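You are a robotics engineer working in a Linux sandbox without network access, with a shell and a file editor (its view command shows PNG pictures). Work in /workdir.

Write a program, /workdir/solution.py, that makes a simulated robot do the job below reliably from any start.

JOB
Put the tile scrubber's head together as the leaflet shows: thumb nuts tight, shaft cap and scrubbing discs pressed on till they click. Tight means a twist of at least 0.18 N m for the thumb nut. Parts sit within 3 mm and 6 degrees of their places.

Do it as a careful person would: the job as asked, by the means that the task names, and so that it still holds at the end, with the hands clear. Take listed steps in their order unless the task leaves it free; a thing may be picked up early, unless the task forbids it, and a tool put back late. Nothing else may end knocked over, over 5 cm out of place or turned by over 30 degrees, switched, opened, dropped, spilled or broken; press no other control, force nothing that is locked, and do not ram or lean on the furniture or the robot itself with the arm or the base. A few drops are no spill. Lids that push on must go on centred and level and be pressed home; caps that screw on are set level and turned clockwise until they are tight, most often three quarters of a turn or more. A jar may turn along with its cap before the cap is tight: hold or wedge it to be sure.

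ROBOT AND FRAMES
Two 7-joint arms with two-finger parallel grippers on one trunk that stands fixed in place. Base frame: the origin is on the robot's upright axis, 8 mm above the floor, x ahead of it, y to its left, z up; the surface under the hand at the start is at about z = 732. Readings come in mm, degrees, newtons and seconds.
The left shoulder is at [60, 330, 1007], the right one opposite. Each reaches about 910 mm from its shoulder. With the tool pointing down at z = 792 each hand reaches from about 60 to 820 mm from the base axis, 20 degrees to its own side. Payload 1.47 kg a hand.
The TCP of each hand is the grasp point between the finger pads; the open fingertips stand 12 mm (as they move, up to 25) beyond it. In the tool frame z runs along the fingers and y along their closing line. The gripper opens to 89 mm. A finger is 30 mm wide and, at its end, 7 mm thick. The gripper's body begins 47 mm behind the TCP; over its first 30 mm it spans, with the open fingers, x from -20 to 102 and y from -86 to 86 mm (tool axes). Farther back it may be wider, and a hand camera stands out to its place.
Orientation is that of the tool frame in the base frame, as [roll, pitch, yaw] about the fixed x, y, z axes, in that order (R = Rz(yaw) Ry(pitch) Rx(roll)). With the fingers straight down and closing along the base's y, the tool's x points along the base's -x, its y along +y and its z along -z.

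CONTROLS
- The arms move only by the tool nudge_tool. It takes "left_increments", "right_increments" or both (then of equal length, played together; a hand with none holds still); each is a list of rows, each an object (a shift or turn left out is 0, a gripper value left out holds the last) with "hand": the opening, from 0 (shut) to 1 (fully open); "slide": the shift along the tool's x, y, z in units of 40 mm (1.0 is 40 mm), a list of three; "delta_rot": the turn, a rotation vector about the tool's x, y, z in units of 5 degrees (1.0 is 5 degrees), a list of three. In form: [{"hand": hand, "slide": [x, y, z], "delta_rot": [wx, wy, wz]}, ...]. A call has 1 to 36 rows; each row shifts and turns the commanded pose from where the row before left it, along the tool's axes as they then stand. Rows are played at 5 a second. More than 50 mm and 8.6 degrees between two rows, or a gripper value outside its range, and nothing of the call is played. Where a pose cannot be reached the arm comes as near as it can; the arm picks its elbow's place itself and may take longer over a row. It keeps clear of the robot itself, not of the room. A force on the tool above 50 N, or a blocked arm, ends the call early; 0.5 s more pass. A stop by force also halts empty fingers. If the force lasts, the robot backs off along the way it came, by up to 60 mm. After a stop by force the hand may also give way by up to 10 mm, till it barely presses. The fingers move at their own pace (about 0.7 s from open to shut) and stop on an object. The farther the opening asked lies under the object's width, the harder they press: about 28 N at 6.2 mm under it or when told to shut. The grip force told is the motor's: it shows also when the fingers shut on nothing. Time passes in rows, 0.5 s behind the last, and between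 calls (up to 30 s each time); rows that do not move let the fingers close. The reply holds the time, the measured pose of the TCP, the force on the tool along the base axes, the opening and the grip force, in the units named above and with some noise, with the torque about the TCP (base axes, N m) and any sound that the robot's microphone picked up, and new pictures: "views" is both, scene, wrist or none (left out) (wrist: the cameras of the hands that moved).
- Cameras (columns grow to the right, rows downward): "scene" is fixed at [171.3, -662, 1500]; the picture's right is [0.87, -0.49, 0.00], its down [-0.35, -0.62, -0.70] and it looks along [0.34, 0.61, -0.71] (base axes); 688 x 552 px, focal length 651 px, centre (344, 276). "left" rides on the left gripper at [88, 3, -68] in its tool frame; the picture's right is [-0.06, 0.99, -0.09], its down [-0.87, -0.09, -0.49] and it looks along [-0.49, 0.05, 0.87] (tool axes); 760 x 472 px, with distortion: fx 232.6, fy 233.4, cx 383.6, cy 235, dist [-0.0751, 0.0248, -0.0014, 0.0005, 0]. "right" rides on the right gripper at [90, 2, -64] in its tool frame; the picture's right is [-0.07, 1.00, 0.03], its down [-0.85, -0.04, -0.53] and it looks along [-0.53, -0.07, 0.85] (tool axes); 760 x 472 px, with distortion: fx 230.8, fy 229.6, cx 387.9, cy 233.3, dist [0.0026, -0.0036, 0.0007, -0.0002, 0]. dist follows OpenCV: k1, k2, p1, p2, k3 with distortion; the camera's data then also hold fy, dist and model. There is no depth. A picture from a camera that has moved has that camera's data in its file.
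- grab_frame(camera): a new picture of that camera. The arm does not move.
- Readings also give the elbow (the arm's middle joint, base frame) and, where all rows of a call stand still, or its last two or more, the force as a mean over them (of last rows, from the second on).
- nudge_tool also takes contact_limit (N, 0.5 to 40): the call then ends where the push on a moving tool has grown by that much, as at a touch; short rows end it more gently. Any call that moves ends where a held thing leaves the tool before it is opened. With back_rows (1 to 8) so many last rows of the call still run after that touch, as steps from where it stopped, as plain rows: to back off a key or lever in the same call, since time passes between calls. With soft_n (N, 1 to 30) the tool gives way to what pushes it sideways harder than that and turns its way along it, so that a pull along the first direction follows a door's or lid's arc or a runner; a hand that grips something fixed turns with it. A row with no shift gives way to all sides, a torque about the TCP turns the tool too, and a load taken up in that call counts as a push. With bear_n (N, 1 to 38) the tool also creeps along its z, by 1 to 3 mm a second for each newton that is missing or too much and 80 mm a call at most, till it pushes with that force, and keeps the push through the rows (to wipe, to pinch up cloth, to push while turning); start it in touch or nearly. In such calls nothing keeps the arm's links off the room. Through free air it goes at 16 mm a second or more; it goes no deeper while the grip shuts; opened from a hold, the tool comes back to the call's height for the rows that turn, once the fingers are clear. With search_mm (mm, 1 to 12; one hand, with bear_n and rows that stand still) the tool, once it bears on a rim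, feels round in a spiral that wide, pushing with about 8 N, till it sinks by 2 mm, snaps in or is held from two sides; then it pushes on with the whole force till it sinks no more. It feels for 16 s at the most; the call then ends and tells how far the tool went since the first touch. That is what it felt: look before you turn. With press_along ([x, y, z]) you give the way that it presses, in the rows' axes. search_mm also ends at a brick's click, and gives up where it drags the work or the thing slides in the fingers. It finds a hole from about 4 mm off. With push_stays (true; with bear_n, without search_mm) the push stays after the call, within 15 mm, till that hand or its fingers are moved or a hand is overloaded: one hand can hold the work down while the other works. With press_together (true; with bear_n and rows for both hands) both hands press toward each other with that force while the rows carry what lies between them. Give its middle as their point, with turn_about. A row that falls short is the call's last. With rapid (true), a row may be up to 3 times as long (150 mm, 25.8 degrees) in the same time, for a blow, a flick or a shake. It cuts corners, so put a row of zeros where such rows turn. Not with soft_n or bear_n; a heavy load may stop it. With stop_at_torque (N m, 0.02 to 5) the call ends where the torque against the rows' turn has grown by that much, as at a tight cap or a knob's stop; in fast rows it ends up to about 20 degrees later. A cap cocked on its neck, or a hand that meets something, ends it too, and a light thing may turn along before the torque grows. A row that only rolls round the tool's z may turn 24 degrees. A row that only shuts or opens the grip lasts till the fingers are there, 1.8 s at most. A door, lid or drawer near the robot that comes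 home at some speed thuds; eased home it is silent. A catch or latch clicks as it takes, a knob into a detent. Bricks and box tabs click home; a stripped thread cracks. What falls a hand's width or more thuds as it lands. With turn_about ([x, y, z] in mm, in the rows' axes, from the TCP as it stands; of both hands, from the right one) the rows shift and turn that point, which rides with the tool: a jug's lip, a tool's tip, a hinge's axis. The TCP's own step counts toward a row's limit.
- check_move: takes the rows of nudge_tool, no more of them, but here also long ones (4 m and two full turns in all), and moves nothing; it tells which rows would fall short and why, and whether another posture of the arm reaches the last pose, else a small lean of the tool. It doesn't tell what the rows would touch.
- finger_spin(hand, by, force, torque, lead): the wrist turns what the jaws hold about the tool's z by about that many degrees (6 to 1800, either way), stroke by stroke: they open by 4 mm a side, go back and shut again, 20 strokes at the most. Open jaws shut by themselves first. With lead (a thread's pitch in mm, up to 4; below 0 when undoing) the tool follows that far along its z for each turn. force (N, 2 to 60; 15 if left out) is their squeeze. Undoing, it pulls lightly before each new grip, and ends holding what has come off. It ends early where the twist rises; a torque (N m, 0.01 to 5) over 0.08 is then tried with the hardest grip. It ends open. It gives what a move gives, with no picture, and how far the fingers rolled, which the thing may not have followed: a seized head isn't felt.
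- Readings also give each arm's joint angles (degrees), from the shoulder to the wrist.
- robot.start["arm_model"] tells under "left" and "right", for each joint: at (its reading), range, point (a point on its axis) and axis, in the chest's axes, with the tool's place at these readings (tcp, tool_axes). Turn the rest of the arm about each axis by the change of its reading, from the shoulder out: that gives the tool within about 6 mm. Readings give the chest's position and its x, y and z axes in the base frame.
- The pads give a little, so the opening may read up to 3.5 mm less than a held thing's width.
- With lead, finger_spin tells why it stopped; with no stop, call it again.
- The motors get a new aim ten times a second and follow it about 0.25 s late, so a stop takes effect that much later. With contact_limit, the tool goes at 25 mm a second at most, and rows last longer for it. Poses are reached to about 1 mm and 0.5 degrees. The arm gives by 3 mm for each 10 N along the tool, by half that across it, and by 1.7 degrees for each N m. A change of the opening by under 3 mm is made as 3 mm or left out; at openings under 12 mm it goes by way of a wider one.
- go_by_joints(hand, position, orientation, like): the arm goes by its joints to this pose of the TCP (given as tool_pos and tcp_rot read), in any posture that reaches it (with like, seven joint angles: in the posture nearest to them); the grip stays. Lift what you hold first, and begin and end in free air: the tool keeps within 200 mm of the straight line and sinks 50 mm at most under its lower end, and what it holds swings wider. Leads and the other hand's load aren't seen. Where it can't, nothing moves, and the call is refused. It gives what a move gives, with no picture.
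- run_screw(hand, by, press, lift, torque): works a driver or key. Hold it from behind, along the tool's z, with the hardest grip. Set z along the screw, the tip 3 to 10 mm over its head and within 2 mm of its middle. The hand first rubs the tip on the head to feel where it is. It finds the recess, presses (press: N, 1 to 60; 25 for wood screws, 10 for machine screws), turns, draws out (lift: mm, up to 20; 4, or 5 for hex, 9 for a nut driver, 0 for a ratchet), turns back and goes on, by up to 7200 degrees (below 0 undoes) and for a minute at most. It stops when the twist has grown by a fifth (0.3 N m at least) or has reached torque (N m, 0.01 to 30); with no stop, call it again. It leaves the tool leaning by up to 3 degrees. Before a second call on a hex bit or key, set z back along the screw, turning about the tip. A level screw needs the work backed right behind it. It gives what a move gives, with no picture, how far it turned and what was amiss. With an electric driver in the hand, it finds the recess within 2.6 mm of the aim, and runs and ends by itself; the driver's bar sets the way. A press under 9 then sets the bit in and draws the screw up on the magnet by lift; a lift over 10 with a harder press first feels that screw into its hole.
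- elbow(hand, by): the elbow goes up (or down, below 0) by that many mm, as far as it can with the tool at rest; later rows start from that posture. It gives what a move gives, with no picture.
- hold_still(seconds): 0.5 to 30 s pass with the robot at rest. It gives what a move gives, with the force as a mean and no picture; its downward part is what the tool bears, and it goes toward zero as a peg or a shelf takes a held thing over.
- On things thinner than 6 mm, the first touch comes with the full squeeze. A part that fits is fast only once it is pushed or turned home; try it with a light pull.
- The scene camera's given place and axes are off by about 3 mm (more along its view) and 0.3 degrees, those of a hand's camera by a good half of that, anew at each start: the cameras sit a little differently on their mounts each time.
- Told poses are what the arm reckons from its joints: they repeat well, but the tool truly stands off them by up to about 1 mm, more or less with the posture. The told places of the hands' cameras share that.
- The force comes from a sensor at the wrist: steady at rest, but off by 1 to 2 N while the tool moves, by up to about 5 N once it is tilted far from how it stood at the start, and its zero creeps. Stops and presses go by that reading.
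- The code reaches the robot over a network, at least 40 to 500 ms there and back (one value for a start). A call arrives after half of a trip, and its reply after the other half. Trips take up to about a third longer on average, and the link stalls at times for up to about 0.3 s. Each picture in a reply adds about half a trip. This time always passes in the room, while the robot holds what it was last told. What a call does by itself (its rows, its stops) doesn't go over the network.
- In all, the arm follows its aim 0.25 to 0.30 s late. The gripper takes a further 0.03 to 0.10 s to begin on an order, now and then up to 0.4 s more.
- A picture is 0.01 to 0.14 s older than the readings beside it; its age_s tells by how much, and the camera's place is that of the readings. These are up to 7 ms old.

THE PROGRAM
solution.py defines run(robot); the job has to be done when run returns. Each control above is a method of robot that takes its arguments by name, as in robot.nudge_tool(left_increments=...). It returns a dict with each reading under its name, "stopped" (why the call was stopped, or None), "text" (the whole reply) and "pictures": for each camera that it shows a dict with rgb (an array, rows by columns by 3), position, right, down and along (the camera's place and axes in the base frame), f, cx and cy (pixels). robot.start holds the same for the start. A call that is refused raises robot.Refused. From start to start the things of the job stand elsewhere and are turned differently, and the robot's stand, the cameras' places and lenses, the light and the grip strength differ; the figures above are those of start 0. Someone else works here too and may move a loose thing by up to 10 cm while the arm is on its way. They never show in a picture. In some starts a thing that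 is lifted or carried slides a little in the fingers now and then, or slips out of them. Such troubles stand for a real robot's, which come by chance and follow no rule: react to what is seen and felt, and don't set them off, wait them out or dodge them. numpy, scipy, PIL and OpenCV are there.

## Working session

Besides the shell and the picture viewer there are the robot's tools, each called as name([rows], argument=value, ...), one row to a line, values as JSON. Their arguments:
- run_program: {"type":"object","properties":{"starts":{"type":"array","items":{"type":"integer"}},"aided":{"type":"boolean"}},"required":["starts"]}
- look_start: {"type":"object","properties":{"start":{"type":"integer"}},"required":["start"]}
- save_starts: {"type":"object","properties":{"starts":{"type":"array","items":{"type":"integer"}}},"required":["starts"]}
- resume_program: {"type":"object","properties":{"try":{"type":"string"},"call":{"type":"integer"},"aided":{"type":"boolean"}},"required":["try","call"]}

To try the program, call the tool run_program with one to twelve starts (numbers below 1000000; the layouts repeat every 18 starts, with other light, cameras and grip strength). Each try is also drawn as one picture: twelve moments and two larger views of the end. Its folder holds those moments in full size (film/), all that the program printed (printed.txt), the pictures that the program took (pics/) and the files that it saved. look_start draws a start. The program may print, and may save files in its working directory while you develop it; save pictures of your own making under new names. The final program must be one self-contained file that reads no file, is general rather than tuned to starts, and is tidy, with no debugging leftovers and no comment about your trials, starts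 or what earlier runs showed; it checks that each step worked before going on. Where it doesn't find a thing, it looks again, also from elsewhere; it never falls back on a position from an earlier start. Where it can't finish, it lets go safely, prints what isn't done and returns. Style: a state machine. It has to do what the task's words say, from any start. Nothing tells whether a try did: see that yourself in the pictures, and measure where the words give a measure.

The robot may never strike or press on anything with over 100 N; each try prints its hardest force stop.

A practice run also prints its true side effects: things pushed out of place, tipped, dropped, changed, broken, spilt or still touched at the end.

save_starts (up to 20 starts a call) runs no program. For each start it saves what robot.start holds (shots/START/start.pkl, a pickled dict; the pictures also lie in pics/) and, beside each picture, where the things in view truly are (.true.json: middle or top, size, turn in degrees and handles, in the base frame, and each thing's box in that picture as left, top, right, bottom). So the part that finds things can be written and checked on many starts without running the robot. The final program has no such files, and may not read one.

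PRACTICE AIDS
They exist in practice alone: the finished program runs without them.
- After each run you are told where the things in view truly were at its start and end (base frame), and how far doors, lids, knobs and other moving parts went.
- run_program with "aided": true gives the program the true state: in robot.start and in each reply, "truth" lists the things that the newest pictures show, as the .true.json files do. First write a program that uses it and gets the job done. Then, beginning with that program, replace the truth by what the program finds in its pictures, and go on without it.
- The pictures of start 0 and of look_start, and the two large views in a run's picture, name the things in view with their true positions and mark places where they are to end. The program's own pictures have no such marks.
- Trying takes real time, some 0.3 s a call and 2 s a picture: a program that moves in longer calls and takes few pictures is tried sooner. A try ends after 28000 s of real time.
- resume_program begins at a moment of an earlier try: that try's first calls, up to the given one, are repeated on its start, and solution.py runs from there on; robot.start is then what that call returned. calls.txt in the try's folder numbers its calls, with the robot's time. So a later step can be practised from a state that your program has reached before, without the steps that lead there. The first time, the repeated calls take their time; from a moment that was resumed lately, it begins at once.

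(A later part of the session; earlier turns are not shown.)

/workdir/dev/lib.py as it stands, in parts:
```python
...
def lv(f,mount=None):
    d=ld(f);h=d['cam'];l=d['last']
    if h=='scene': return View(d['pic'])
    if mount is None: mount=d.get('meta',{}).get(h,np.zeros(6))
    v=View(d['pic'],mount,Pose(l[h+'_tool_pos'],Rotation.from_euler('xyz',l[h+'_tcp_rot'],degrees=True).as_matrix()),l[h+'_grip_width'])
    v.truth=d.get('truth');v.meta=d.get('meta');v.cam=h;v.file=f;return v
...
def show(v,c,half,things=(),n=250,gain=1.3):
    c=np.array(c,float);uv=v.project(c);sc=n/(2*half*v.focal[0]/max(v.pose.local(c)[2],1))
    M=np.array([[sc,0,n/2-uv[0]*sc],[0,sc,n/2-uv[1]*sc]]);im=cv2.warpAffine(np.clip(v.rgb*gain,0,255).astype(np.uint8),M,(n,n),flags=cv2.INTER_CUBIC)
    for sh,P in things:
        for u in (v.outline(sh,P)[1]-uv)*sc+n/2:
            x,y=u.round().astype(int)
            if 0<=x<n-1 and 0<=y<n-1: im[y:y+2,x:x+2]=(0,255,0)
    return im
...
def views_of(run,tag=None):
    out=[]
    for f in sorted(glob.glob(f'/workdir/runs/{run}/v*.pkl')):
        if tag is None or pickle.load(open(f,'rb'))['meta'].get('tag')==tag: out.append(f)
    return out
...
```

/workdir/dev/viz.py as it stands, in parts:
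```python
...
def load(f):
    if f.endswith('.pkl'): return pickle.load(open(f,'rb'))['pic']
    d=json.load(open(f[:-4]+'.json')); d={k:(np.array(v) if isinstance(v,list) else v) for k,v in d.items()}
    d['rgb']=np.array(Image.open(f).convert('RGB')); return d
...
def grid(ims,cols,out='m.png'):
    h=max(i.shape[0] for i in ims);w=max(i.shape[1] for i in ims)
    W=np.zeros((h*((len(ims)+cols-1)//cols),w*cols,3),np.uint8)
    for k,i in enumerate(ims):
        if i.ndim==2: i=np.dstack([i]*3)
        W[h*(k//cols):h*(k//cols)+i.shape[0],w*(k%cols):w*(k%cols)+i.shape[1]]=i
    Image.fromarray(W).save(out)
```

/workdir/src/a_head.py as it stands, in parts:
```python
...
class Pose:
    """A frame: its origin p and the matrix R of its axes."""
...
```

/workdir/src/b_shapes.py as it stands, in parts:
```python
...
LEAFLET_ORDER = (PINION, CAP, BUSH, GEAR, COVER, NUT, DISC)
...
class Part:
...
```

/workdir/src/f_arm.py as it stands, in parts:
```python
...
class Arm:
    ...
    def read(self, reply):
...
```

run_program(starts=[0,2,3,7,10,11,1,6,12,14,15,16])

```text
start 0: the program ran to its end; ended at 1072 s after 482 calls; force stops 0; side effects: none; picture: runs/013_start0/film.png
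truly, at the start (base frame, mm): brass pinion middle [395.0, 279.0, 755.0], turned 0.0 degrees; gear cover middle [579.0, -208.0, 756.0], turned 81.0 degrees; bronze bush middle [438.0, 323.0, 755.0], turned 176.0 degrees; nylon gear middle [457.0, -240.0, 761.0], turned 87.0 degrees; bronze bush middle [640.0, 296.0, 755.0], turned 140.0 degrees; nylon gear middle [623.0, 213.0, 761.0], turned -133.0 degrees; bronze bush middle [478.0, 348.0, 755.0], turned 34.0 degrees; nylon gear middle [385.0, -131.0, 761.0], turned -179.0 degrees; shaft cap middle [401.0, -198.0, 750.0], turned -70.0 degrees; thumb nut middle [406.0, 200.0, 752.0], turned 73.0 degrees; scrubbing disc middle [562.0, 326.0, 760.0], turned -84.0 degrees; thumb nut middle [522.0, 232.0, 752.0], turned -156.0 degrees; scrubbing disc middle [392.0, -33.0, 760.0], turned -101.0 degrees; thumb nut middle [586.0, 145.0, 752.0], turned 126.0 degrees; scrubbing disc middle [459.0, -390.0, 760.0], turned -154.0 degrees; scrubber housing middle [563.0, -4.0, 780.0], turned -85.0 degrees
truly, at the end (base frame, mm): gear cover middle [535.0, -5.0, 810.0], turned 155.0 degrees; nylon gear middle [577.0, -2.0, 798.0], turned 117.0 degrees; thumb nut middle [571.0, -59.0, 810.0], turned 120.0 degrees; scrubbing disc middle [511.0, 28.0, 820.0], turned 166.0 degrees; thumb nut middle [562.0, 52.0, 810.0], turned -108.0 degrees; scrubbing disc middle [577.0, -2.0, 820.0], turned 95.0 degrees; thumb nut middle [471.0, -11.0, 810.0], turned 155.0 degrees; scrubbing disc middle [517.0, -43.0, 820.0], turned -110.0 degrees

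start 2: the program ran to its end; ended at 1035 s after 430 calls; force stops 0; side effects: none; picture: runs/013_start2/film.png
truly, at the start (base frame, mm): brass pinion middle [394.0, 35.0, 760.0], turned -55.0 degrees; gear cover middle [645.0, -114.0, 760.0], turned 61.0 degrees; bronze bush middle [436.0, 379.0, 760.0], turned -65.0 degrees; nylon gear middle [399.0, -25.0, 766.0], turned -179.0 degrees; bronze bush middle [479.0, 415.0, 760.0], turned 105.0 degrees; nylon gear middle [416.0, -141.0, 766.0], turned -25.0 degrees; bronze bush middle [397.0, 421.0, 760.0], turned 36.0 degrees; nylon gear middle [411.0, 106.0, 766.0], turned -55.0 degrees; shaft cap middle [394.0, 201.0, 755.0], turned 62.0 degrees; thumb nut middle [441.0, 443.0, 757.0], turned 135.0 degrees; scrubbing disc middle [554.0, 312.0, 764.0], turned -179.0 degrees; thumb nut middle [594.0, 457.0, 757.0], turned -132.0 degrees; scrubbing disc middle [628.0, 398.0, 764.0], turned -152.0 degrees; thumb nut middle [418.0, 320.0, 757.0], turned 6.0 degrees; scrubbing disc middle [667.0, 248.0, 764.0], turned -163.0 degrees; scrubber housing middle [589.0, 74.0, 784.0], turned -87.0 degrees
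truly, at the end (base frame, mm): gear cover middle [562.0, 72.0, 814.0], turned 32.0 degrees; thumb nut middle [591.0, 129.0, 815.0], turned -163.0 degrees; scrubbing disc middle [603.0, 73.0, 824.0], turned 161.0 degrees; thumb nut middle [595.0, 18.0, 815.0], turned -170.0 degrees; scrubbing disc middle [538.0, 108.0, 824.0], turned -162.0 degrees; thumb nut middle [497.0, 70.0, 815.0], turned 61.0 degrees; scrubbing disc middle [542.0, 35.0, 824.0], turned -173.0 degrees

start 3: the program ran to its end; ended at 1212 s after 502 calls; force stops 0; side effects: none; picture: runs/013_start3/film.png
truly, at the start (base frame, mm): brass pinion middle [500.0, 370.0, 768.0], turned 1.0 degrees; gear cover middle [701.0, -266.0, 769.0], turned 63.0 degrees; bronze bush middle [464.0, 308.0, 768.0], turned -31.0 degrees; nylon gear middle [508.0, -400.0, 774.0], turned -57.0 degrees; bronze bush middle [686.0, 146.0, 768.0], turned 7.0 degrees; nylon gear middle [542.0, -236.0, 774.0], turned -6.0 degrees; bronze bush middle [656.0, 244.0, 768.0], turned -113.0 degrees; nylon gear middle [636.0, 335.0, 774.0], turned -154.0 degrees; shaft cap middle [698.0, -115.0, 763.0], turned -34.0 degrees; thumb nut middle [721.0, 262.0, 765.0], turned 172.0 degrees; scrubbing disc middle [478.0, -82.0, 773.0], turned 151.0 degrees; thumb nut middle [450.0, 139.0, 765.0], turned 165.0 degrees; scrubbing disc middle [458.0, 10.0, 773.0], turned 84.0 degrees; thumb nut middle [424.0, 352.0, 765.0], turned 125.0 degrees; scrubbing disc middle [582.0, 177.0, 773.0], turned 14.0 degrees; scrubber housing middle [644.0, -2.0, 793.0], turned -84.0 degrees
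truly, at the end (base frame, mm): gear cover middle [618.0, -4.0, 823.0], turned 37.0 degrees; thumb nut middle [555.0, -11.0, 823.0], turned -15.0 degrees; scrubbing disc middle [601.0, -42.0, 833.0], turned -101.0 degrees; thumb nut middle [656.0, -56.0, 823.0], turned -134.0 degrees; scrubbing disc middle [593.0, 30.0, 833.0], turned 144.0 degrees; thumb nut middle [644.0, 54.0, 823.0], turned 179.0 degrees; scrubbing disc middle [659.0, 1.0, 833.0], turned 1.0 degrees
align: the left arm was stopped: stopped in row 8 (left hand): the held thing left the tool; the commanded pose is now the measured one
pick: the scrubbing disc has moved
approach: something has been moved

start 7: the program ran to its end; ended at 1179 s after 449 calls; force stops 0; side effects: none; picture: runs/013_start7/film.png
truly, at the start (base frame, mm): brass pinion middle [544.0, 385.0, 757.0], turned -116.0 degrees; gear cover middle [634.0, -225.0, 758.0], turned -125.0 degrees; bronze bush middle [422.0, 86.0, 757.0], turned 130.0 degrees; nylon gear middle [548.0, 265.0, 763.0], turned 32.0 degrees; bronze bush middle [728.0, 226.0, 757.0], turned -147.0 degrees; nylon gear middle [646.0, 181.0, 763.0], turned -17.0 degrees; bronze bush middle [415.0, 271.0, 757.0], turned -141.0 degrees; nylon gear middle [656.0, 398.0, 763.0], turned 91.0 degrees; shaft cap middle [504.0, 178.0, 752.0], turned 81.0 degrees; thumb nut middle [491.0, 380.0, 754.0], turned 130.0 degrees; scrubbing disc middle [452.0, -87.0, 762.0], turned -4.0 degrees; thumb nut middle [701.0, 314.0, 754.0], turned 59.0 degrees; scrubbing disc middle [464.0, -203.0, 762.0], turned 48.0 degrees; thumb nut middle [445.0, 357.0, 754.0], turned 107.0 degrees; scrubbing disc middle [475.0, -307.0, 762.0], turned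 -172.0 degrees; scrubber housing middle [624.0, 20.0, 782.0], turned -87.0 degrees
truly, at the end (base frame, mm): gear cover middle [597.0, 19.0, 812.0], turned -87.0 degrees; thumb nut middle [632.0, -35.0, 812.0], turned -162.0 degrees; scrubbing disc middle [638.0, 21.0, 822.0], turned 136.0 degrees; thumb nut middle [626.0, 75.0, 812.0], turned 65.0 degrees; scrubbing disc middle [575.0, 54.0, 822.0], turned 27.0 degrees; thumb nut middle [533.0, 15.0, 812.0], turned 161.0 degrees; scrubbing disc middle [577.0, -19.0, 822.0], turned -142.0 degrees
align: the left arm was stopped: stopped in row 9 (left hand): the held thing left the tool; the commanded pose is now the measured one

start 10: the program ran to its end; ended at 1021 s after 444 calls; force stops 0; side effects: none; picture: runs/013_start10/film.png
truly, at the start (base frame, mm): brass pinion middle [484.0, -367.0, 770.0], turned 16.0 degrees; gear cover middle [671.0, -350.0, 771.0], turned -157.0 degrees; bronze bush middle [490.0, -95.0, 770.0], turned -152.0 degrees; nylon gear middle [483.0, -266.0, 776.0], turned 0.0 degrees; bronze bush middle [672.0, 206.0, 770.0], turned 42.0 degrees; nylon gear middle [613.0, 142.0, 776.0], turned -20.0 degrees; bronze bush middle [663.0, 316.0, 770.0], turned -97.0 degrees; nylon gear middle [478.0, -190.0, 776.0], turned -141.0 degrees; shaft cap middle [452.0, -81.0, 765.0], turned 6.0 degrees; thumb nut middle [462.0, 287.0, 767.0], turned 36.0 degrees; scrubbing disc middle [584.0, 249.0, 775.0], turned -175.0 degrees; thumb nut middle [420.0, 239.0, 767.0], turned 65.0 degrees; scrubbing disc middle [492.0, 86.0, 775.0], turned 54.0 degrees; thumb nut middle [439.0, 179.0, 767.0], turned -142.0 degrees; scrubbing disc middle [728.0, 144.0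, 775.0], turned 122.0 degrees; scrubber housing middle [647.0, -49.0, 795.0], turned -84.0 degrees
truly, at the end (base frame, mm): gear cover middle [620.0, -51.0, 825.0], turned -85.0 degrees; thumb nut middle [557.0, -57.0, 825.0], turned 80.0 degrees; scrubbing disc middle [596.0, -16.0, 835.0], turned 141.0 degrees; thumb nut middle [647.0, 7.0, 825.0], turned 120.0 degrees; scrubbing disc middle [662.0, -47.0, 835.0], turned 75.0 degrees; thumb nut middle [658.0, -104.0, 825.0], turned -39.0 degrees; scrubbing disc middle [603.0, -89.0, 835.0], turned 134.0 degrees

start 11: the program ran to its end; ended at 1211 s after 550 calls; force stops 0; side effects: none; picture: runs/013_start11/film.png
truly, at the start (base frame, mm): brass pinion middle [449.0, 58.0, 765.0], turned 163.0 degrees; gear cover middle [637.0, -292.0, 765.0], turned 26.0 degrees; bronze bush middle [562.0, 309.0, 765.0], turned -158.0 degrees; nylon gear middle [637.0, 80.0, 771.0], turned 164.0 degrees; bronze bush middle [472.0, 206.0, 765.0], turned -91.0 degrees; nylon gear middle [561.0, -404.0, 771.0], turned -111.0 degrees; bronze bush middle [765.0, 240.0, 765.0], turned 165.0 degrees; nylon gear middle [492.0, -132.0, 771.0], turned 48.0 degrees; shaft cap middle [532.0, -186.0, 760.0], turned -158.0 degrees; thumb nut middle [589.0, 123.0, 762.0], turned -31.0 degrees; scrubbing disc middle [461.0, -221.0, 769.0], turned -59.0 degrees; thumb nut middle [720.0, 68.0, 762.0], turned -68.0 degrees; scrubbing disc middle [680.0, 253.0, 769.0], turned -75.0 degrees; thumb nut middle [533.0, 239.0, 762.0], turned -103.0 degrees; scrubbing disc middle [754.0, 177.0, 769.0], turned -5.0 degrees; scrubber housing middle [647.0, -60.0, 789.0], turned -92.0 degrees
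truly, at the end (base frame, mm): gear cover middle [621.0, -60.0, 819.0], turned 28.0 degrees; nylon gear middle [663.0, -61.0, 808.0], turned -72.0 degrees; thumb nut middle [557.0, -58.0, 820.0], turned 12.0 degrees; scrubbing disc middle [599.0, -96.0, 829.0], turned 41.0 degrees; thumb nut middle [655.0, -5.0, 820.0], turned -54.0 degrees; scrubbing disc middle [601.0, -22.0, 829.0], turned -118.0 degrees; thumb nut middle [652.0, -116.0, 820.0], turned 0.0 degrees; scrubbing disc middle [663.0, -61.0, 829.0], turned 135.0 degrees
align: the right arm was stopped: stopped in row 1 (right hand): the held thing left the tool; the commanded pose is now the measured one
pick: the gear has moved
approach: something has been moved

start 1: the program ran to its end; ended at 301 s after 190 calls; force stops 0; side effects: none; picture: runs/013_start1/film.png
truly, at the start (base frame, mm): brass pinion middle [343.0, 329.0, 768.0], turned -149.0 degrees; gear cover middle [585.0, -322.0, 769.0], turned -56.0 degrees; bronze bush middle [564.0, -133.0, 768.0], turned 29.0 degrees; nylon gear middle [463.0, 250.0, 774.0], turned -151.0 degrees; bronze bush middle [368.0, 164.0, 768.0], turned -134.0 degrees; nylon gear middle [310.0, 73.0, 771.0], turned 165.0 degrees; bronze bush middle [482.0, 184.0, 768.0], turned -49.0 degrees; nylon gear middle [403.0, -270.0, 774.0], turned 85.0 degrees; shaft cap middle [551.0, 270.0, 763.0], turned 169.0 degrees; thumb nut middle [568.0, 299.0, 765.0], turned 115.0 degrees; scrubbing disc middle [476.0, 332.0, 773.0], turned 64.0 degrees; thumb nut middle [495.0, 128.0, 765.0], turned 120.0 degrees; scrubbing disc middle [355.0, -80.0, 773.0], turned 31.0 degrees; thumb nut middle [365.0, 211.0, 765.0], turned 0.0 degrees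; scrubbing disc middle [362.0, -169.0, 773.0], turned -34.0 degrees; scrubber housing middle [531.0, -30.0, 793.0], turned -86.0 degrees
truly, at the end (base frame, mm): brass pinion middle [505.0, -32.0, 805.0], turned -159.0 degrees; gear cover middle [585.0, -322.0, 769.0], turned -56.0 degrees; bronze bush middle [564.0, -133.0, 768.0], turned 29.0 degrees; nylon gear middle [463.0, 250.0, 774.0], turned -151.0 degrees; bronze bush middle [481.0, 2.0, 802.0], turned -174.0 degrees; nylon gear middle [309.0, 73.0, 771.0], turned 165.0 degrees; bronze bush middle [482.0, 184.0, 768.0], turned -49.0 degrees; nylon gear middle [403.0, -270.0, 774.0], turned 85.0 degrees; shaft cap middle [505.0, -32.0, 823.0], turned 136.0 degrees; thumb nut middle [568.0, 299.0, 765.0], turned 115.0 degrees; scrubbing disc middle [476.0, 332.0, 773.0], turned 64.0 degrees; thumb nut middle [495.0, 128.0, 765.0], turned 120.0 degrees; scrubbing disc middle [355.0, -80.0, 773.0], turned 31.0 degrees; thumb nut middle [365.0, 211.0, 765.0], turned 0.0 degrees; scrubbing disc middle [362.0, -169.0, 773.0], turned -34.0 degrees
pick: the bush has moved
pick: the bush has moved
pick: the bush has moved
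pick: the bush has moved
pick: the bush has moved
pick: the bush has moved
pick: the bush has moved
Not fitted: bush, bush, gear, gear, gear, cover, thumb nut, thumb nut, thumb nut, scrubbing disc, scrubbing disc, scrubbing disc

start 6: the program ran to its end; ended at 1286 s after 484 calls; force stops 0; side effects: none; picture: runs/013_start6/film.png
truly, at the start (base frame, mm): brass pinion middle [439.0, 105.0, 756.0], turned -148.0 degrees; gear cover middle [564.0, -203.0, 756.0], turned -55.0 degrees; bronze bush middle [514.0, 205.0, 756.0], turned 25.0 degrees; nylon gear middle [622.0, 111.0, 762.0], turned 64.0 degrees; bronze bush middle [552.0, 224.0, 756.0], turned 110.0 degrees; nylon gear middle [442.0, 246.0, 762.0], turned -47.0 degrees; bronze bush middle [392.0, 87.0, 756.0], turned -162.0 degrees; nylon gear middle [372.0, -276.0, 762.0], turned 127.0 degrees; shaft cap middle [396.0, -66.0, 751.0], turned -5.0 degrees; thumb nut middle [486.0, 346.0, 753.0], turned -63.0 degrees; scrubbing disc middle [390.0, -143.0, 760.0], turned 165.0 degrees; thumb nut middle [421.0, 13.0, 753.0], turned 173.0 degrees; scrubbing disc middle [620.0, 336.0, 760.0], turned 134.0 degrees; thumb nut middle [415.0, 320.0, 753.0], turned 127.0 degrees; scrubbing disc middle [443.0, -393.0, 756.0], turned -23.0 degrees; scrubber housing middle [580.0, 4.0, 780.0], turned -93.0 degrees
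truly, at the end (base frame, mm): gear cover middle [552.0, 7.0, 810.0], turned -94.0 degrees; thumb nut middle [489.0, 11.0, 811.0], turned -20.0 degrees; scrubbing disc middle [528.0, -28.0, 820.0], turned 176.0 degrees; thumb nut middle [580.0, -51.0, 811.0], turned 121.0 degrees; scrubbing disc middle [533.0, 45.0, 820.0], turned 91.0 degrees; thumb nut middle [588.0, 60.0, 811.0], turned -24.0 degrees; scrubbing disc middle [594.0, 4.0, 820.0], turned -101.0 degrees
pick: the bush has moved
approach: something has been moved

start 12: the program ran to its end; ended at 382 s after 262 calls; force stops 0; side effects: none; picture: runs/013_start12/film.png
truly, at the start (base frame, mm): brass pinion middle [604.0, 138.0, 766.0], turned 41.0 degrees; gear cover middle [512.0, -318.0, 766.0], turned 145.0 degrees; bronze bush middle [373.0, 47.0, 766.0], turned -105.0 degrees; nylon gear middle [509.0, 81.0, 772.0], turned 42.0 degrees; bronze bush middle [346.0, 97.0, 766.0], turned -163.0 degrees; nylon gear middle [613.0, 229.0, 772.0], turned 80.0 degrees; bronze bush middle [455.0, 242.0, 766.0], turned 25.0 degrees; nylon gear middle [340.0, -286.0, 772.0], turned -36.0 degrees; shaft cap middle [354.0, -166.0, 761.0], turned -20.0 degrees; thumb nut middle [333.0, 267.0, 754.0], turned -156.0 degrees; scrubbing disc middle [363.0, -434.0, 770.0], turned -82.0 degrees; thumb nut middle [328.0, -24.0, 763.0], turned -2.0 degrees; scrubbing disc middle [329.0, -100.0, 770.0], turned -51.0 degrees; thumb nut middle [509.0, 266.0, 763.0], turned 35.0 degrees; scrubbing disc middle [517.0, 150.0, 770.0], turned 115.0 degrees; scrubber housing middle [519.0, -92.0, 790.0], turned -94.0 degrees
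truly, at the end (base frame, mm): brass pinion middle [494.0, -92.0, 803.0], turned 22.0 degrees; gear cover middle [512.0, -318.0, 766.0], turned 145.0 degrees; bronze bush middle [471.0, -128.0, 800.0], turned -142.0 degrees; nylon gear middle [509.0, 81.0, 772.0], turned 42.0 degrees; bronze bush middle [460.0, -34.0, 800.0], turned 162.0 degrees; nylon gear middle [613.0, 229.0, 772.0], turned 80.0 degrees; bronze bush middle [475.0, -55.0, 800.0], turned -27.0 degrees; nylon gear middle [340.0, -286.0, 772.0], turned -36.0 degrees; shaft cap middle [494.0, -93.0, 820.0], turned -18.0 degrees; thumb nut middle [333.0, 267.0, 754.0], turned -157.0 degrees; scrubbing disc middle [363.0, -434.0, 770.0], turned -82.0 degrees; thumb nut middle [328.0, -24.0, 763.0], turned -2.0 degrees; scrubbing disc middle [329.0, -100.0, 770.0], turned -51.0 degrees; thumb nut middle [509.0, 266.0, 763.0], turned 35.0 degrees; scrubbing disc middle [517.0, 150.0, 770.0], turned 115.0 degrees; scrubber housing middle [520.0, -94.0, 790.0], turned -93.0 degrees
align: the left arm was stopped: stopped in row 13 (left hand): the held thing left the tool; the commanded pose is now the measured one
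survey: no bush is in sight
survey: no bush is in sight
Not fitted: bush, gear, gear, gear, cover, thumb nut, thumb nut, thumb nut, scrubbing disc, scrubbing disc, scrubbing disc

start 14: the program ran to its end; ended at 954 s after 425 calls; force stops 0; side effects: none; picture: runs/013_start14/film.png
truly, at the start (base frame, mm): brass pinion middle [303.0, 62.0, 771.0], turned -178.0 degrees; gear cover middle [450.0, -168.0, 772.0], turned 161.0 degrees; bronze bush middle [475.0, 287.0, 771.0], turned -73.0 degrees; nylon gear middle [265.0, -260.0, 777.0], turned -156.0 degrees; bronze bush middle [353.0, 475.0, 757.0], turned -26.0 degrees; nylon gear middle [473.0, 430.0, 777.0], turned -57.0 degrees; bronze bush middle [424.0, 184.0, 771.0], turned -95.0 degrees; nylon gear middle [601.0, 321.0, 773.0], turned 13.0 degrees; shaft cap middle [358.0, -108.0, 766.0], turned -18.0 degrees; thumb nut middle [278.0, 431.0, 768.0], turned 157.0 degrees; scrubbing disc middle [290.0, -8.0, 776.0], turned -67.0 degrees; thumb nut middle [370.0, 242.0, 768.0], turned 114.0 degrees; scrubbing disc middle [265.0, -125.0, 776.0], turned 98.0 degrees; thumb nut middle [386.0, 437.0, 768.0], turned -27.0 degrees; scrubbing disc middle [301.0, 262.0, 776.0], turned -145.0 degrees; scrubber housing middle [460.0, 58.0, 796.0], turned -91.0 degrees
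truly, at the end (base frame, mm): brass pinion middle [434.0, 58.0, 808.0], turned -168.0 degrees; gear cover middle [450.0, -168.0, 772.0], turned 161.0 degrees; bronze bush middle [476.0, 57.0, 805.0], turned -90.0 degrees; nylon gear middle [336.0, -263.0, 777.0], turned -100.0 degrees; nylon gear middle [414.0, 95.0, 814.0], turned -113.0 degrees; bronze bush middle [411.0, 23.0, 805.0], turned -106.0 degrees; nylon gear middle [511.0, 291.0, 777.0], turned -63.0 degrees; shaft cap middle [434.0, 58.0, 826.0], turned -8.0 degrees; thumb nut middle [278.0, 431.0, 768.0], turned 157.0 degrees; scrubbing disc middle [290.0, -8.0, 776.0], turned -67.0 degrees; thumb nut middle [370.0, 242.0, 768.0], turned 114.0 degrees; scrubbing disc middle [265.0, -125.0, 776.0], turned 98.0 degrees; thumb nut middle [386.0, 437.0, 768.0], turned -27.0 degrees; scrubbing disc middle [302.0, 262.0, 776.0], turned -145.0 degrees; scrubber housing middle [460.0, 58.0, 796.0], turned -92.0 degrees
set_down: the left arm was stopped: hand out of reach, approached as far as the arm can
Not fitted: gear, gear, cover, thumb nut, thumb nut, thumb nut, scrubbing disc, scrubbing disc, scrubbing disc

start 15: the program ran to its end; ended at 574 s after 315 calls; force stops 0; side effects: none; picture: runs/013_start15/film.png
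truly, at the start (base frame, mm): brass pinion middle [315.0, -24.0, 771.0], turned 65.0 degrees; gear cover middle [514.0, -320.0, 772.0], turned -11.0 degrees; bronze bush middle [385.0, 288.0, 771.0], turned 87.0 degrees; nylon gear middle [454.0, 135.0, 777.0], turned 20.0 degrees; bronze bush middle [306.0, 257.0, 771.0], turned 77.0 degrees; nylon gear middle [349.0, -137.0, 777.0], turned -172.0 degrees; bronze bush middle [581.0, 298.0, 771.0], turned -93.0 degrees; nylon gear middle [483.0, 330.0, 777.0], turned -56.0 degrees; shaft cap middle [574.0, 99.0, 766.0], turned -105.0 degrees; thumb nut middle [286.0, 38.0, 760.0], turned -130.0 degrees; scrubbing disc middle [333.0, -307.0, 776.0], turned 8.0 degrees; thumb nut middle [472.0, 189.0, 768.0], turned -128.0 degrees; scrubbing disc middle [562.0, 183.0, 776.0], turned 82.0 degrees; thumb nut middle [314.0, 115.0, 768.0], turned -58.0 degrees; scrubbing disc middle [299.0, -392.0, 776.0], turned -32.0 degrees; scrubber housing middle [495.0, -37.0, 796.0], turned -92.0 degrees
truly, at the end (base frame, mm): brass pinion middle [469.0, -37.0, 808.0], turned 52.0 degrees; gear cover middle [514.0, -320.0, 772.0], turned -11.0 degrees; bronze bush middle [449.0, 1.0, 805.0], turned 35.0 degrees; nylon gear middle [454.0, 135.0, 777.0], turned 20.0 degrees; bronze bush middle [326.0, 158.0, 771.0], turned 149.0 degrees; nylon gear middle [349.0, -137.0, 777.0], turned -172.0 degrees; bronze bush middle [447.0, -72.0, 805.0], turned -93.0 degrees; nylon gear middle [483.0, 330.0, 777.0], turned -56.0 degrees; shaft cap middle [469.0, -36.0, 826.0], turned -125.0 degrees; thumb nut middle [286.0, 40.0, 760.0], turned -125.0 degrees; scrubbing disc middle [333.0, -307.0, 776.0], turned 8.0 degrees; thumb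 nut middle [472.0, 189.0, 768.0], turned -128.0 degrees; scrubbing disc middle [562.0, 183.0, 776.0], turned 82.0 degrees; thumb nut middle [314.0, 115.0, 768.0], turned -58.0 degrees; scrubbing disc middle [299.0, -392.0, 776.0], turned -32.0 degrees
Not fitted: bush, gear, gear, gear, cover, thumb nut, thumb nut, thumb nut, scrubbing disc, scrubbing disc, scrubbing disc

start 16: the program ran to its end; ended at 1399 s after 573 calls; force stops 0; side effects: none; picture: runs/013_start16/film.png
truly, at the start (base frame, mm): brass pinion middle [467.0, 129.0, 759.0], turned -43.0 degrees; gear cover middle [590.0, -395.0, 760.0], turned 44.0 degrees; bronze bush middle [413.0, 61.0, 752.0], turned 84.0 degrees; nylon gear middle [458.0, -394.0, 765.0], turned 168.0 degrees; bronze bush middle [471.0, 28.0, 759.0], turned -179.0 degrees; nylon gear middle [701.0, 1.0, 765.0], turned 147.0 degrees; bronze bush middle [504.0, 7.0, 759.0], turned 45.0 degrees; nylon gear middle [599.0, 171.0, 765.0], turned 126.0 degrees; shaft cap middle [408.0, -27.0, 742.0], turned -150.0 degrees; thumb nut middle [433.0, -227.0, 756.0], turned -138.0 degrees; scrubbing disc middle [456.0, -280.0, 764.0], turned 62.0 degrees; thumb nut middle [718.0, 124.0, 756.0], turned -108.0 degrees; scrubbing disc middle [593.0, -37.0, 764.0], turned -156.0 degrees; thumb nut middle [502.0, 203.0, 756.0], turned -83.0 degrees; scrubbing disc middle [348.0, -542.0, 760.0], turned -92.0 degrees; scrubber housing middle [603.0, -187.0, 784.0], turned -96.0 degrees
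truly, at the end (base frame, mm): gear cover middle [577.0, -185.0, 814.0], turned 144.0 degrees; thumb nut middle [604.0, -243.0, 814.0], turned -153.0 degrees; scrubbing disc middle [618.0, -189.0, 824.0], turned 92.0 degrees; thumb nut middle [513.0, -179.0, 814.0], turned -122.0 degrees; scrubbing disc middle [560.0, -147.0, 824.0], turned -106.0 degrees; thumb nut middle [614.0, -133.0, 814.0], turned 32.0 degrees; scrubbing disc middle [553.0, -219.0, 824.0], turned 35.0 degrees; scrubber housing middle [603.0, -188.0, 784.0], turned -96.0 degrees; tile scrubber board middle [561.0, -182.0, 759.0], turned -96.0 degrees
align: the right arm was stopped: stopped in row 7 (right hand): the held thing left the tool; the commanded pose is now the measured one
```

```bash
cd /workdir; for s in 0 2 3 6 7 10 11 16 1 12 14 15; do echo "== $s: $(grep -E '^# (touch|pressed)' runs/013_start$s/log.txt | sed -e 's/# touch/T/' -e 's/# pressed//' | tr '\n' ' ')"; done; n=$(ls runs/013_start2/s*_screw.pkl | head -1 | sed 's/.*\/s0*\([0-9]*\)_.*/\1/'); dev/lg 013_start2 $((n-1)) $((n+12)) 400
```

```text
== 0: T 72.43 72.2  snap 26 70.83 T 92.33 92.1  snap 20 91.03 T 93.4 94.5  snap 32 91.2 T 92.33 99.2  snap 20 91.03 
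== 2: T 72.45 75.6  snap 26 70.55 T 92.05 91.6  snap 26 90.55 T 92.05 92.1  snap 32 90.65 T 92.05 92.0  snap 20 91.05 
== 3: T 72.8 72.3  snap 20 70.9 T 92.6 91.89  snap 32 91.0 T 92.37 99.1  snap 26 91.07 T 92.47 97.3  snap 32 90.77 
== 6: T 73.08 72.6  snap 26 71.48 T 92.98 92.3  snap 32 91.58 T 92.88 92.4  snap 32 91.38 T 92.58 98.59  snap 32 91.18 
== 7: T 72.52 72.11  snap 20 71.02 T 93.17 92.3  snap 26 91.67 T 92.87 92.3  snap 26 91.47 T 92.42 92.2  snap 32 91.02 
== 10: T 72.48 72.3  snap 20 71.08 T 92.45 98.1  snap 26 90.95 T 92.48 98.99  snap 32 90.88 T 92.55 92.22  snap 26 91.05 
== 11: T 73.25 72.4  snap 26 71.75 T 92.75 92.3  snap 26 91.35 T 92.97 99.0  snap 32 91.37 T 93.05 92.3  snap 26 91.45 
== 16: T 71.22 71.4  snap 12 70.92 T 92.12 92.2  snap 26 90.92 T 91.82 91.8  snap 32 90.72 T 92.02 92.5  snap 20 90.72 
== 1: T 72.77 76.51  snap 26 70.67 
== 12: T 73.41 72.2  snap 20 71.91 
== 14: T 72.08 72.5  snap 20 70.48 
== 15: T 72.36 71.91  snap 26 70.36 
266 t388.5 l n=3 cl=4.0 P[589.7,129.6,847.5] R[80.1] F[-0.1,-0.3,-0.1] Tz0.01 w24.8 
267 t389.8 l n=3 cl=4.0 P[590.2,129.9,842.8] R[80.1] F[-0.6,-0.3,0.7] Tz0.01 w24.8 { row 3: touch}
# height 64.1 [ 0.02 -0.59]
# STATE screw
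268 t393.7 l n=14 bear_n=3 stop_at_torque=0.1 P[590.6,129.8,841.8] R[-163.9] F[-0.2,0.5,2.1] Tz-0.01 w24.8 
269 t441.9 finger l by=720 lead=1.0 torque=0.27 P[589.9,129.3,840.6] R[-164.2] F[-0.1,-0.5,0.5] Tz0.0 w38.1 {'fingers rolled': 720.0,'strokes': 5}
# spun 61.91
270 t491.5 finger l by=720 lead=1.0 torque=0.27 P[590.2,129.8,839.3] R[-164.4] F[0.0,-0.1,0.4] Tz0.0 w38.1 {'fingers rolled': 720.0,'strokes': 5}
# spun 60.6
271 t536.9 finger l by=720 lead=1.0 torque=0.27 P[590.0,130.5,838.8] R[-58.7] F[0.1,0.0,0.4] Tz0.0 w38.1 {'stopped': 'the twist at the wrist rose to the torque asked for','fingers rolled': 477.0,'strokes': 5}
# spun 60.1
272 t538.2 l n=1 P[590.0,130.5,838.8] R[-58.7] F[0.5,-0.3,0.4] Tz0.02 w24.8 
273 t539.3 l n=6 stop_at_torque=0.27 P[590.0,130.5,838.8] R[-59.2] F[0.0,0.0,0.6] Tz0.01 w24.8 { row 3: the torque grew by the amount asked; the commanded pose is now the measured one'}
# tight [-0.02  0.1   0.01]
274 t540.5 l n=1 P[590.0,130.5,838.8] R[-59.2] F[0.1,-0.1,0.2] Tz0.0 w33.2 
# STATE verify
275 t541.6 l n=2 P[589.8,130.5,853.9] R[-59.2] F[-0.1,-0.1,-0.2] Tz0.0 w33.2 
276 t542.9 l n=1 P[589.9,130.5,854.0] R[-59.2] F[0.0,-0.2,-0.2] Tz0.0 w70.0 
# SEATED thumb nut 0.68 0.95 0.0
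# STATE choose
# PART thumb nut [-130.65  254.14    8.32] 0.0 to [-64.   0.   0.]
# STATE approach
# grasp costs [1.28 1.28 1.28]
# grasp left (np.float64(0.0), array([0., 0., 0.])) 0.0 25 41 [ 0.   0.  21.7]
279 t544.5 l n=2 P[589.6,130.7,888.5] R[-59.2] F[0.3,-0.4,-0.2] Tz0.0 w70.0 
```

View /workdir/runs/013_start2/film.png

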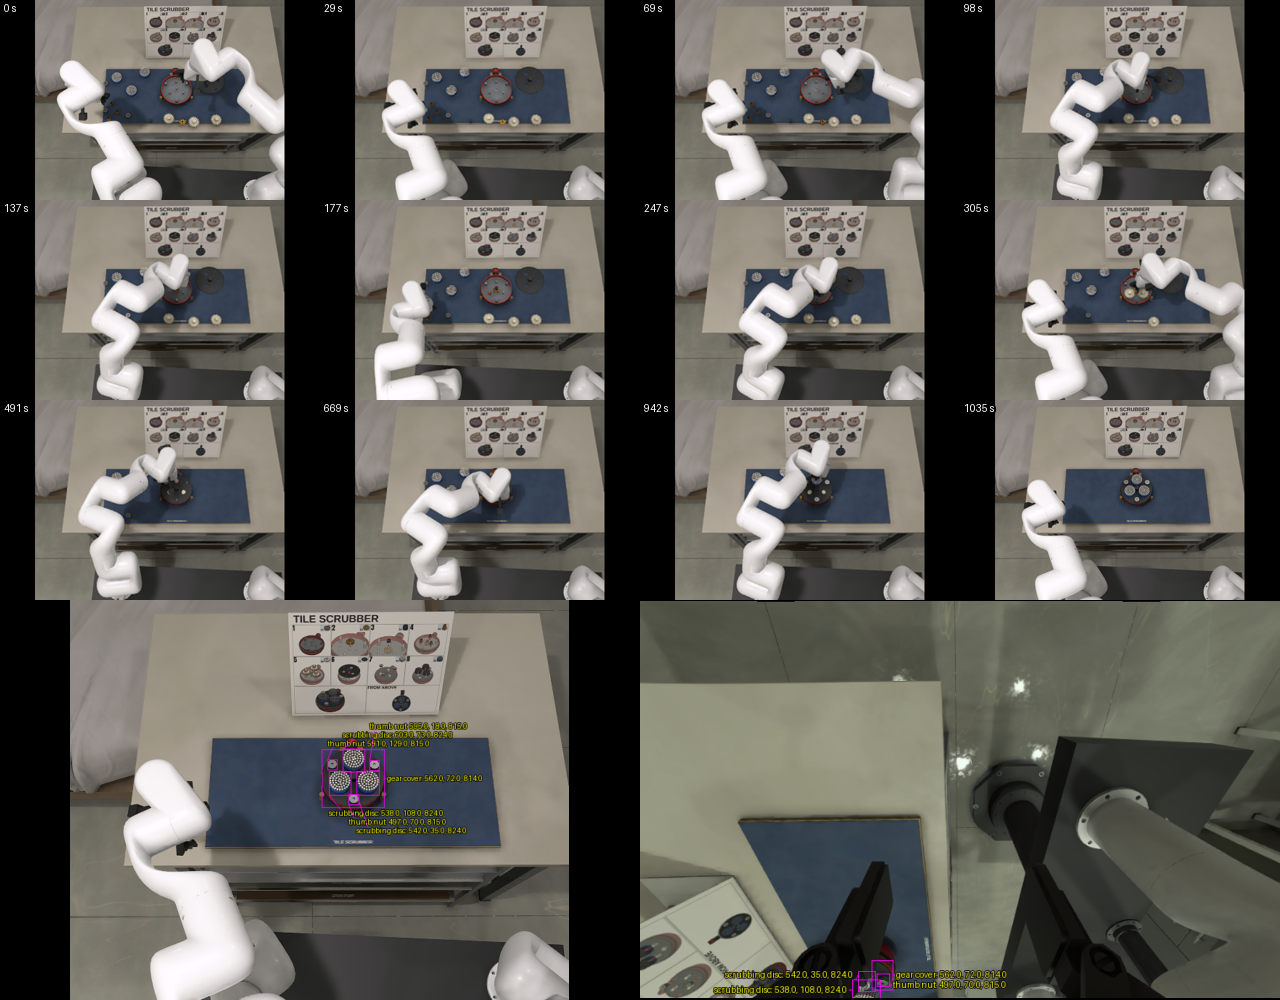

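```bash
cd /workdir && for s in 1 15 14; do echo "=== $s"; grep -E '^# (PART|close|inhand|TROUBLE|grasp [lr]|FOUND|inspected|gone)' runs/013_start$s/log.txt | sed -e 's/np.float64//' -e 's/array//' | cut -c1-150 | tail -$([ $s = 14 ] && echo 62 || echo 12); done
```

```text
=== 1
# PART bush [  51.79 -105.91   11.  ] 0.0 to [-21.   -36.37   0.  ]
# grasp right ((105.00000000000001), ([0., 0., 0.])) 0.0 14 30 [ 0.   0.  21.7]
# close 0.1 [-0.38  0.08  0.  ]
# TROUBLE the bush has moved
# PART bush [  51.79 -105.91   11.  ] 0.0 to [-21.   -36.37   0.  ]
# grasp right ((105.00000000000001), ([0., 0., 0.])) 0.0 14 30 [ 0.   0.  21.7]
# close 0.15 [-0.22  0.22  0.  ]
# TROUBLE the bush has moved
# PART bush [  51.79 -105.91   11.  ] 0.0 to [-21.   -36.37   0.  ]
# grasp right ((105.00000000000001), ([0., 0., 0.])) 0.0 14 30 [ 0.   0.  21.7]
# close 0.14 [-0.16  0.08  0.  ]
# TROUBLE the bush has moved
=== 15
# PART bush [-128.25  275.91   11.  ] 0.0 to [42. -0.  0.]
# grasp left ((15.000000000000002), ([0., 0., 0.])) 0 14.0 26.0 [-4.   0.  17.7]
# close 0.72 [0.01 0.13 0.  ]
# PART bush [-127.63  275.64   11.  ] 0.0 to [42. -0.  0.]
# grasp left ((29.999999999999996), ([0., 0., 0.])) 0 14.0 26.0 [-4.   0.  17.7]
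# close 0.81 [0.11 0.21 0.  ]
# PART bush [-127.67  275.71   11.  ] 0.0 to [42. -0.  0.]
# grasp left ((29.999999999999996), ([0., 0., 0.])) 0 14.0 26.0 [-4.   0.  17.7]
# close 0.82 [-0.16  0.13  0.  ]
# PART bush [-127.66  275.44   11.  ] 0.0 to [42. -0.  0.]
# grasp left ((29.999999999999996), ([0., 0., 0.])) 0 14.0 26.0 [-4.   0.  17.7]
# close 0.81 [ 0.05 -0.01  0.  ]
=== 14
# FOUND 15 + 0 missing [] odd [('gear', 18, 0.57), ('bush', 97, 0.36)]
# PART pinion [-130.1    -0.43   11.  ] 0.0 to [0. 0. 0.]
# grasp left ((1.5097817150679844), ([0., 0., 0.])) 0.0 16 32 [ 0.   0.  27.2]
# close 0.81 [-1.06 -0.67  0.  ]
# inhand pinion 0.77 [-0.63 -0.15 -0.  ] 1.28 free 0.78 [-2.54  0.25  1.07] [-0.94 -1.88 -0.  ]
# PART shaft cap [ -70.49 -168.1     7.06] 0.0 to [0. 0. 0.]
# grasp right ((59.99999999999999), ([0., 0., 0.])) 0.0 16 32 [ 0.   0.  20.7]
# close 0.61 [-0.38  0.13  0.  ]
# inhand shaft cap 0.7 [-0.33 -0.3   0.  ] 0.0 free 0.76 [-1.65 -0.34  1.56] [ 0.7   1.81 -0.01]
# PART bush [-13.52 124.98  11.  ] 0.0 to [-21.   -36.37   0.  ]
# grasp left ((75.0), ([0., 0., 0.])) 0.0 14 30 [ 0.   0.  21.7]
# close 0.58 [-0.6 -1.1  0. ]
# inhand bush 0.73 [ 0.06 -0.26  0.  ] 0.0 free 0.73 [ 0.71 -0.7  -0.43] [1.17 0.84 0.01]
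# PART bush [ 34.09 229.2   12.06] 0.0 to [42.  0.  0.]
# grasp left ((0.0), ([0., 0., 0.])) 0.0 14 30 [ 0.   0.  21.7]
# close 0.7 [-0.9   0.21  0.  ]
# inhand bush 0.76 [-1.13 -0.45  0.  ] 0.0 free 0.77 [-1.02 -1.3   0.02] [ 2.1   0.31 -0.  ]
# PART bush [-100.77  412.1     0.57] 96.8 to [-21.    36.37   0.  ]
# inspected [-101.64  411.59   -2.7 ] 104.1 0.49
# grasp left ((94.49025163567157), ([-24.02,  -1.89,   0.  ])) 80 22.0 34.0 [ 9.36 -0.   20.05]
# close 0.54 [-0.49 -1.27  0.  ]
# PART bush [-99.45 300.05  11.  ] 0.0 to [-21.    36.37   0.  ]
# grasp left ((-90.00000000000001), ([-15.,   0.,   0.])) 15 14.0 26.0 [-4.26  0.   20.67]
# close 0.69 [0.39 0.04 0.  ]
# PART bush [-54.16 273.84  11.  ] 0.0 to [-21.    36.37   0.  ]
# grasp left ((0.0), ([0., 0., 0.])) 0.0 14 30 [ 0.   0.  21.7]
# close 0.69 [-1.12  0.52  0.  ]
# inhand bush 0.77 [-0.39 -0.14 -0.  ] 0.0 free 0.77 [-0.36 -1.04  0.22] [2.46 0.87 0.  ]
# PART gear [ 24.31 372.99  17.56] 0.0 to [-21.    36.37   0.  ]
# grasp left ((2.8655526579075428), ([0., 0., 0.])) 0.0 20.6 36.6 [ 0.   0.  27.2]
# close 0.75 [-0.84  0.38  0.  ]
# inhand gear 0.76 [0.32 0.33 0.  ] -0.45 free 0.75 [ 0.37  0.21 -0.21] [ 0.1  -0.03  0.  ]
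# PART gear [156.98 268.44  12.92] 17.82 to [-21.   -36.37   0.  ]
# inspected [158.88 268.48  12.56] 16.92 0.57
# grasp left ((-1.2078333636981529), ([ -0.91, -43.07,   0.  ])) 60 59.2 71.2 [ 5.09 -0.   10.59]
# close 0.72 [-0.65 -0.18  0.  ]
# TROUBLE the left arm was stopped: hand out of reach, approached as far as the arm can
# PART gear [-155.39 -324.35   17.56] 0.0 to [42.  0.  0.]
# grasp right ((33.96422779183227), ([-11.17,  16.59,   0.  ])) -20 20.6 32.6 [ 2.05 -0.   25.34]
# close 0.74 [-1.34 -0.59  0.  ]
# PART gear [ -88.83 -323.78   16.5 ] 0.0 to [-21.   -36.37   0.  ]
# grasp right ((114.8263600809913), ([13.61,  6.3 ,  0.  ])) 15 20.6 32.6 [-1.55 -0.   25.5 ]
# close 0.79 [-0.27  0.2   0.  ]
# PART gear [ -88.01 -326.34   16.5 ] 0.0 to [-21.   -36.37   0.  ]
# grasp right ((-85.41030746023173), ([-14.95,  -1.2 ,   0.  ])) 15 20.6 32.6 [-1.55  0.   25.5 ]
# close 0.83 [ 0.23 -0.24  0.  ]
# PART gear [ -88.53 -326.48   16.5 ] 0.0 to [-21.   -36.37   0.  ]
# grasp right ((-90.16531216972109), ([-15.  ,   0.04,   0.  ])) 15 20.6 32.6 [-1.55  0.   25.5 ]
# close 0.82 [-0.08 -0.06  0.  ]
# PART gear [ -88.39 -325.52   16.5 ] 0.0 to [-21.   -36.37   0.  ]
# grasp right ((-89.9956913443852), ([-15.,  -0.,   0.])) 15 20.6 32.6 [-1.55  0.   25.5 ]
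# close 0.79 [0.11 0.04 0.  ]
# PART gear [ -87.83 -325.59   16.5 ] 0.0 to [-21.   -36.37   0.  ]
# grasp right ((-90.13707416940987), ([-15.  ,   0.04,   0.  ])) 15 20.6 32.6 [-1.55  0.   25.5 ]
# close 0.82 [ 0.21 -0.16  0.  ]
```

```bash
cd /workdir && n=$(grep -B3 "TROUBLE the left arm" runs/013_start14/log.txt | grep -E '^[0-9]' | tail -1 | cut -d' ' -f1); awk -v a=$((n-9)) -v b=$((n+9)) '{ if ($1+0>0) n=$1+0; if (n>=a && n<=b && $2!="pic") print }' runs/013_start14/log.txt | sed -e 's/ T\[.*//' | cut -c1-330; python3 - <<'E'
import pickle
s=pickle.load(open('/workdir/shots/0/start.pkl','rb'))
m=s['arm_model']['left']
print(m if not isinstance(m,dict) else {k:v for k,v in m.items()})
E
cat > dev/t3.py <<'E'
exec(open('dev/lib.py').read())
ims=[]
for f in views_of('013_start1','pick')[-1:]+views_of('013_start1','approach')[-1:]:
    v=lv(f);st=v.meta['st'];q=st['loose'][st['part']];p=Part(LEAFLET_ORDER[q[0]],Pose(*q[1]))
    ims.append(show(v,p.middle,40,[(p.kind.shape,p.pose)],n=300))
viz.grid(ims,5)
E
python3 dev/t3.py
```

```text
266 t510.9 nudge_ l n=9 contact_limit=5 P[592.2,319.3,777.6] R[-179.9,-43.2,-1.5] F[0.0,0.4,0.1] Tz-0.03 w71.3  |J[19,31,-22,142,-15,-37,19]
267 t512.9 nudge_ l n=1 P[591.8,319.2,777.4] R[-179.8,-43.2,-1.6] F[-0.1,0.3,0.1] Tz-0.02 w59.2  |J[19,31,-22,143,-15,-37,19]
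# held [-9.16  0.06 19.88]
268 t514.2 nudge_ l n=2 P[591.9,318.8,793.0] R[-179.8,-43.2,-1.6] F[-0.1,0.5,-0.2] Tz-0.04 w59.2  |J[19,28,-23,143,-15,-35,18]
# STATE set_down
# set down costs [4.62 4.63 4.63]
269 check 'every row is in reach'
270 t521.2 nudge_ l n=25 P[508.2,302.2,798.8] R[-180.0,-60.1,-74.8] F[0.3,0.2,0.0] Tz-0.05 w59.2  |J[-17,52,-13,106,-105,-75,20]
271 t524.0 nudge_ l n=9 contact_limit=2.5 P[508.1,302.1,785.3] R[180.0,-60.0,-74.8] F[0.2,0.2,0.4] Tz-0.04 w59.2 {'stopped': "stopped in row 9 (left hand): the force on the tool changed by as much as was asked; the commanded pose now lies on the row's line,as far along as the tool got"} |J[-17,54,-12,105,-105,-74,19]
272 t525.4 nudge_ l n=1 P[508.1,302.1,785.4] R[-179.9,-60.0,-74.8] F[0.4,0.2,0.3] Tz-0.04 w71.3  |J[-17,54,-12,105,-105,-74,19]
273 t527.2 nudge_ l n=4 P[502.1,323.2,809.9] R[180.0,-60.0,-74.8] F[0.1,0.1,0.1] Tz-0.02 w71.3  |J[-18,51,-14,105,-107,-77,21]
274 t529.6 nudge_ l n=3 P[503.0,323.7,898.7] R[180.0,-60.0,-74.8] F[0.4,0.2,0.2] Tz-0.06 w71.3  |J[-16,39,-16,107,-111,-80,31]
275 t534.8 nudge_ l n=29 P[506.4,220.7,899.4] R[165.1,7.8,42.2] F[0.2,0.6,-0.1] Tz-0.01 w60.0 {'left hand out of reach,approached as far as the arm can': 'row 21 (row 21: joint 6,7 at its end (1 is at the shoulder); short by 4.0 mm and 5.0 degrees)'} |J[55,67,-91,104,-98,-94,175]
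# TROUBLE the left arm was stopped: hand out of reach, approached as far as the arm can
# STATE recover
# STATE choose
# PART gear [-155.39 -324.35   17.56] 0.0 to [42.  0.  0.]
# STATE approach
# grasp costs []
# grasp costs [1000. 1000. 1001.]
# grasp costs [2.95 3.27 3.27]
276 t548.0 go_by_ l  P[350.4,429.9,1009.6] R[180.0,0.2,90.2] F[0.3,0.4,0.1] Tz0.0 w60.0  |J[-38,-35,15,140,9,74,61]
277 check 'every row is in reach'
# grasp right (np.float64(33.96422779183227), array([-11.17,  16.59,   0.  ])) -20 20.6 32.6 [ 2.05 -0.   25.34]
278 t553.3 nudge_ r n=19 P[270.8,-256.2,901.2] R[-179.9,20.2,34.0] F[-0.5,0.0,-0.5] Tz0.02 w31.9  |J[4,-29,17,152,3,75,-17]
# STATE pick
280 t555.6 nudge_ r n=3 P[279.0,-250.3,825.6] R[-179.8,20.3,34.3] F[0.1,-0.4,-0.4] Tz-0.02 w31.9  |J[3,-16,20,157,1,58,-13]
# close 0.74 [-1.34 -0.59  0.  ]
282 t558.6 nudge_ r n=6 contact_limit=5 P[271.7,-255.4,801.0] R[-179.9,20.1,34.3] F[-0.3,-0.3,-0.2] Tz0.0 w31.9  |J[3,-13,20,160,1,52,-12]
283 t560.4 nudge_ r n=1 P[271.8,-255.5,801.2] R[180.0,19.9,34.0] F[-0.1,-0.5,-0.4] Tz-0.02 w20.9  |J[3,-14,20,160,1,52,-12]
# held [ 7.   -0.   41.43]
284 t561.8 nudge_ r n=2 P[271.6,-255.6,817.2] R[180.0,19.9,34.0] F[-0.1,-0.6,-1.6] Tz-0.02 w20.9  |J[3,-17,20,159,2,56,-13]
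# STATE set_down
# set down costs [5.57 5.59 5.64]
{'at': [-58.99, -51.44, 37.06, 123.89, 28.6, 99.81, 151.59], 'range': [[-175.0, 175.0], [-116.0, 118.0], [-175.0, 175.0], [-3.0, 181.0], [-175.0, 175.0], [-95.0, 178.0], [-175.0, 175.0]], 'point': [[60.0, 330.0, 0.0], [60.0, 330.0, 0.0], [-58.0, 133.6, 182.6], [-17.5, 139.7, 215.4], [286.7, 262.5, 340.8], [286.7, 262.5, 340.8], [353.5, 298.7, 243.8]], 'axis': [[0.0, 0.0, -1.0], [-0.8571, 0.5152, 0.0], [0.4028, 0.6702, -0.6234], [-0.4904, 0.7331, 0.4713], [-0.8661, -0.4699, -0.1703], [-0.4768, 0.879, -0.0004], [-0.0001, 0.0004, 1.0]], 'slides': [False, False, False, False, False, False, False], 'tcp': [353.5, 298.7, 94.0], 'tool_axes': [[-1.0, -0.0011, -0.0001], [-0.0011, 1.0, -0.0004], [0.0001, -0.0004, -1.0]]}
```

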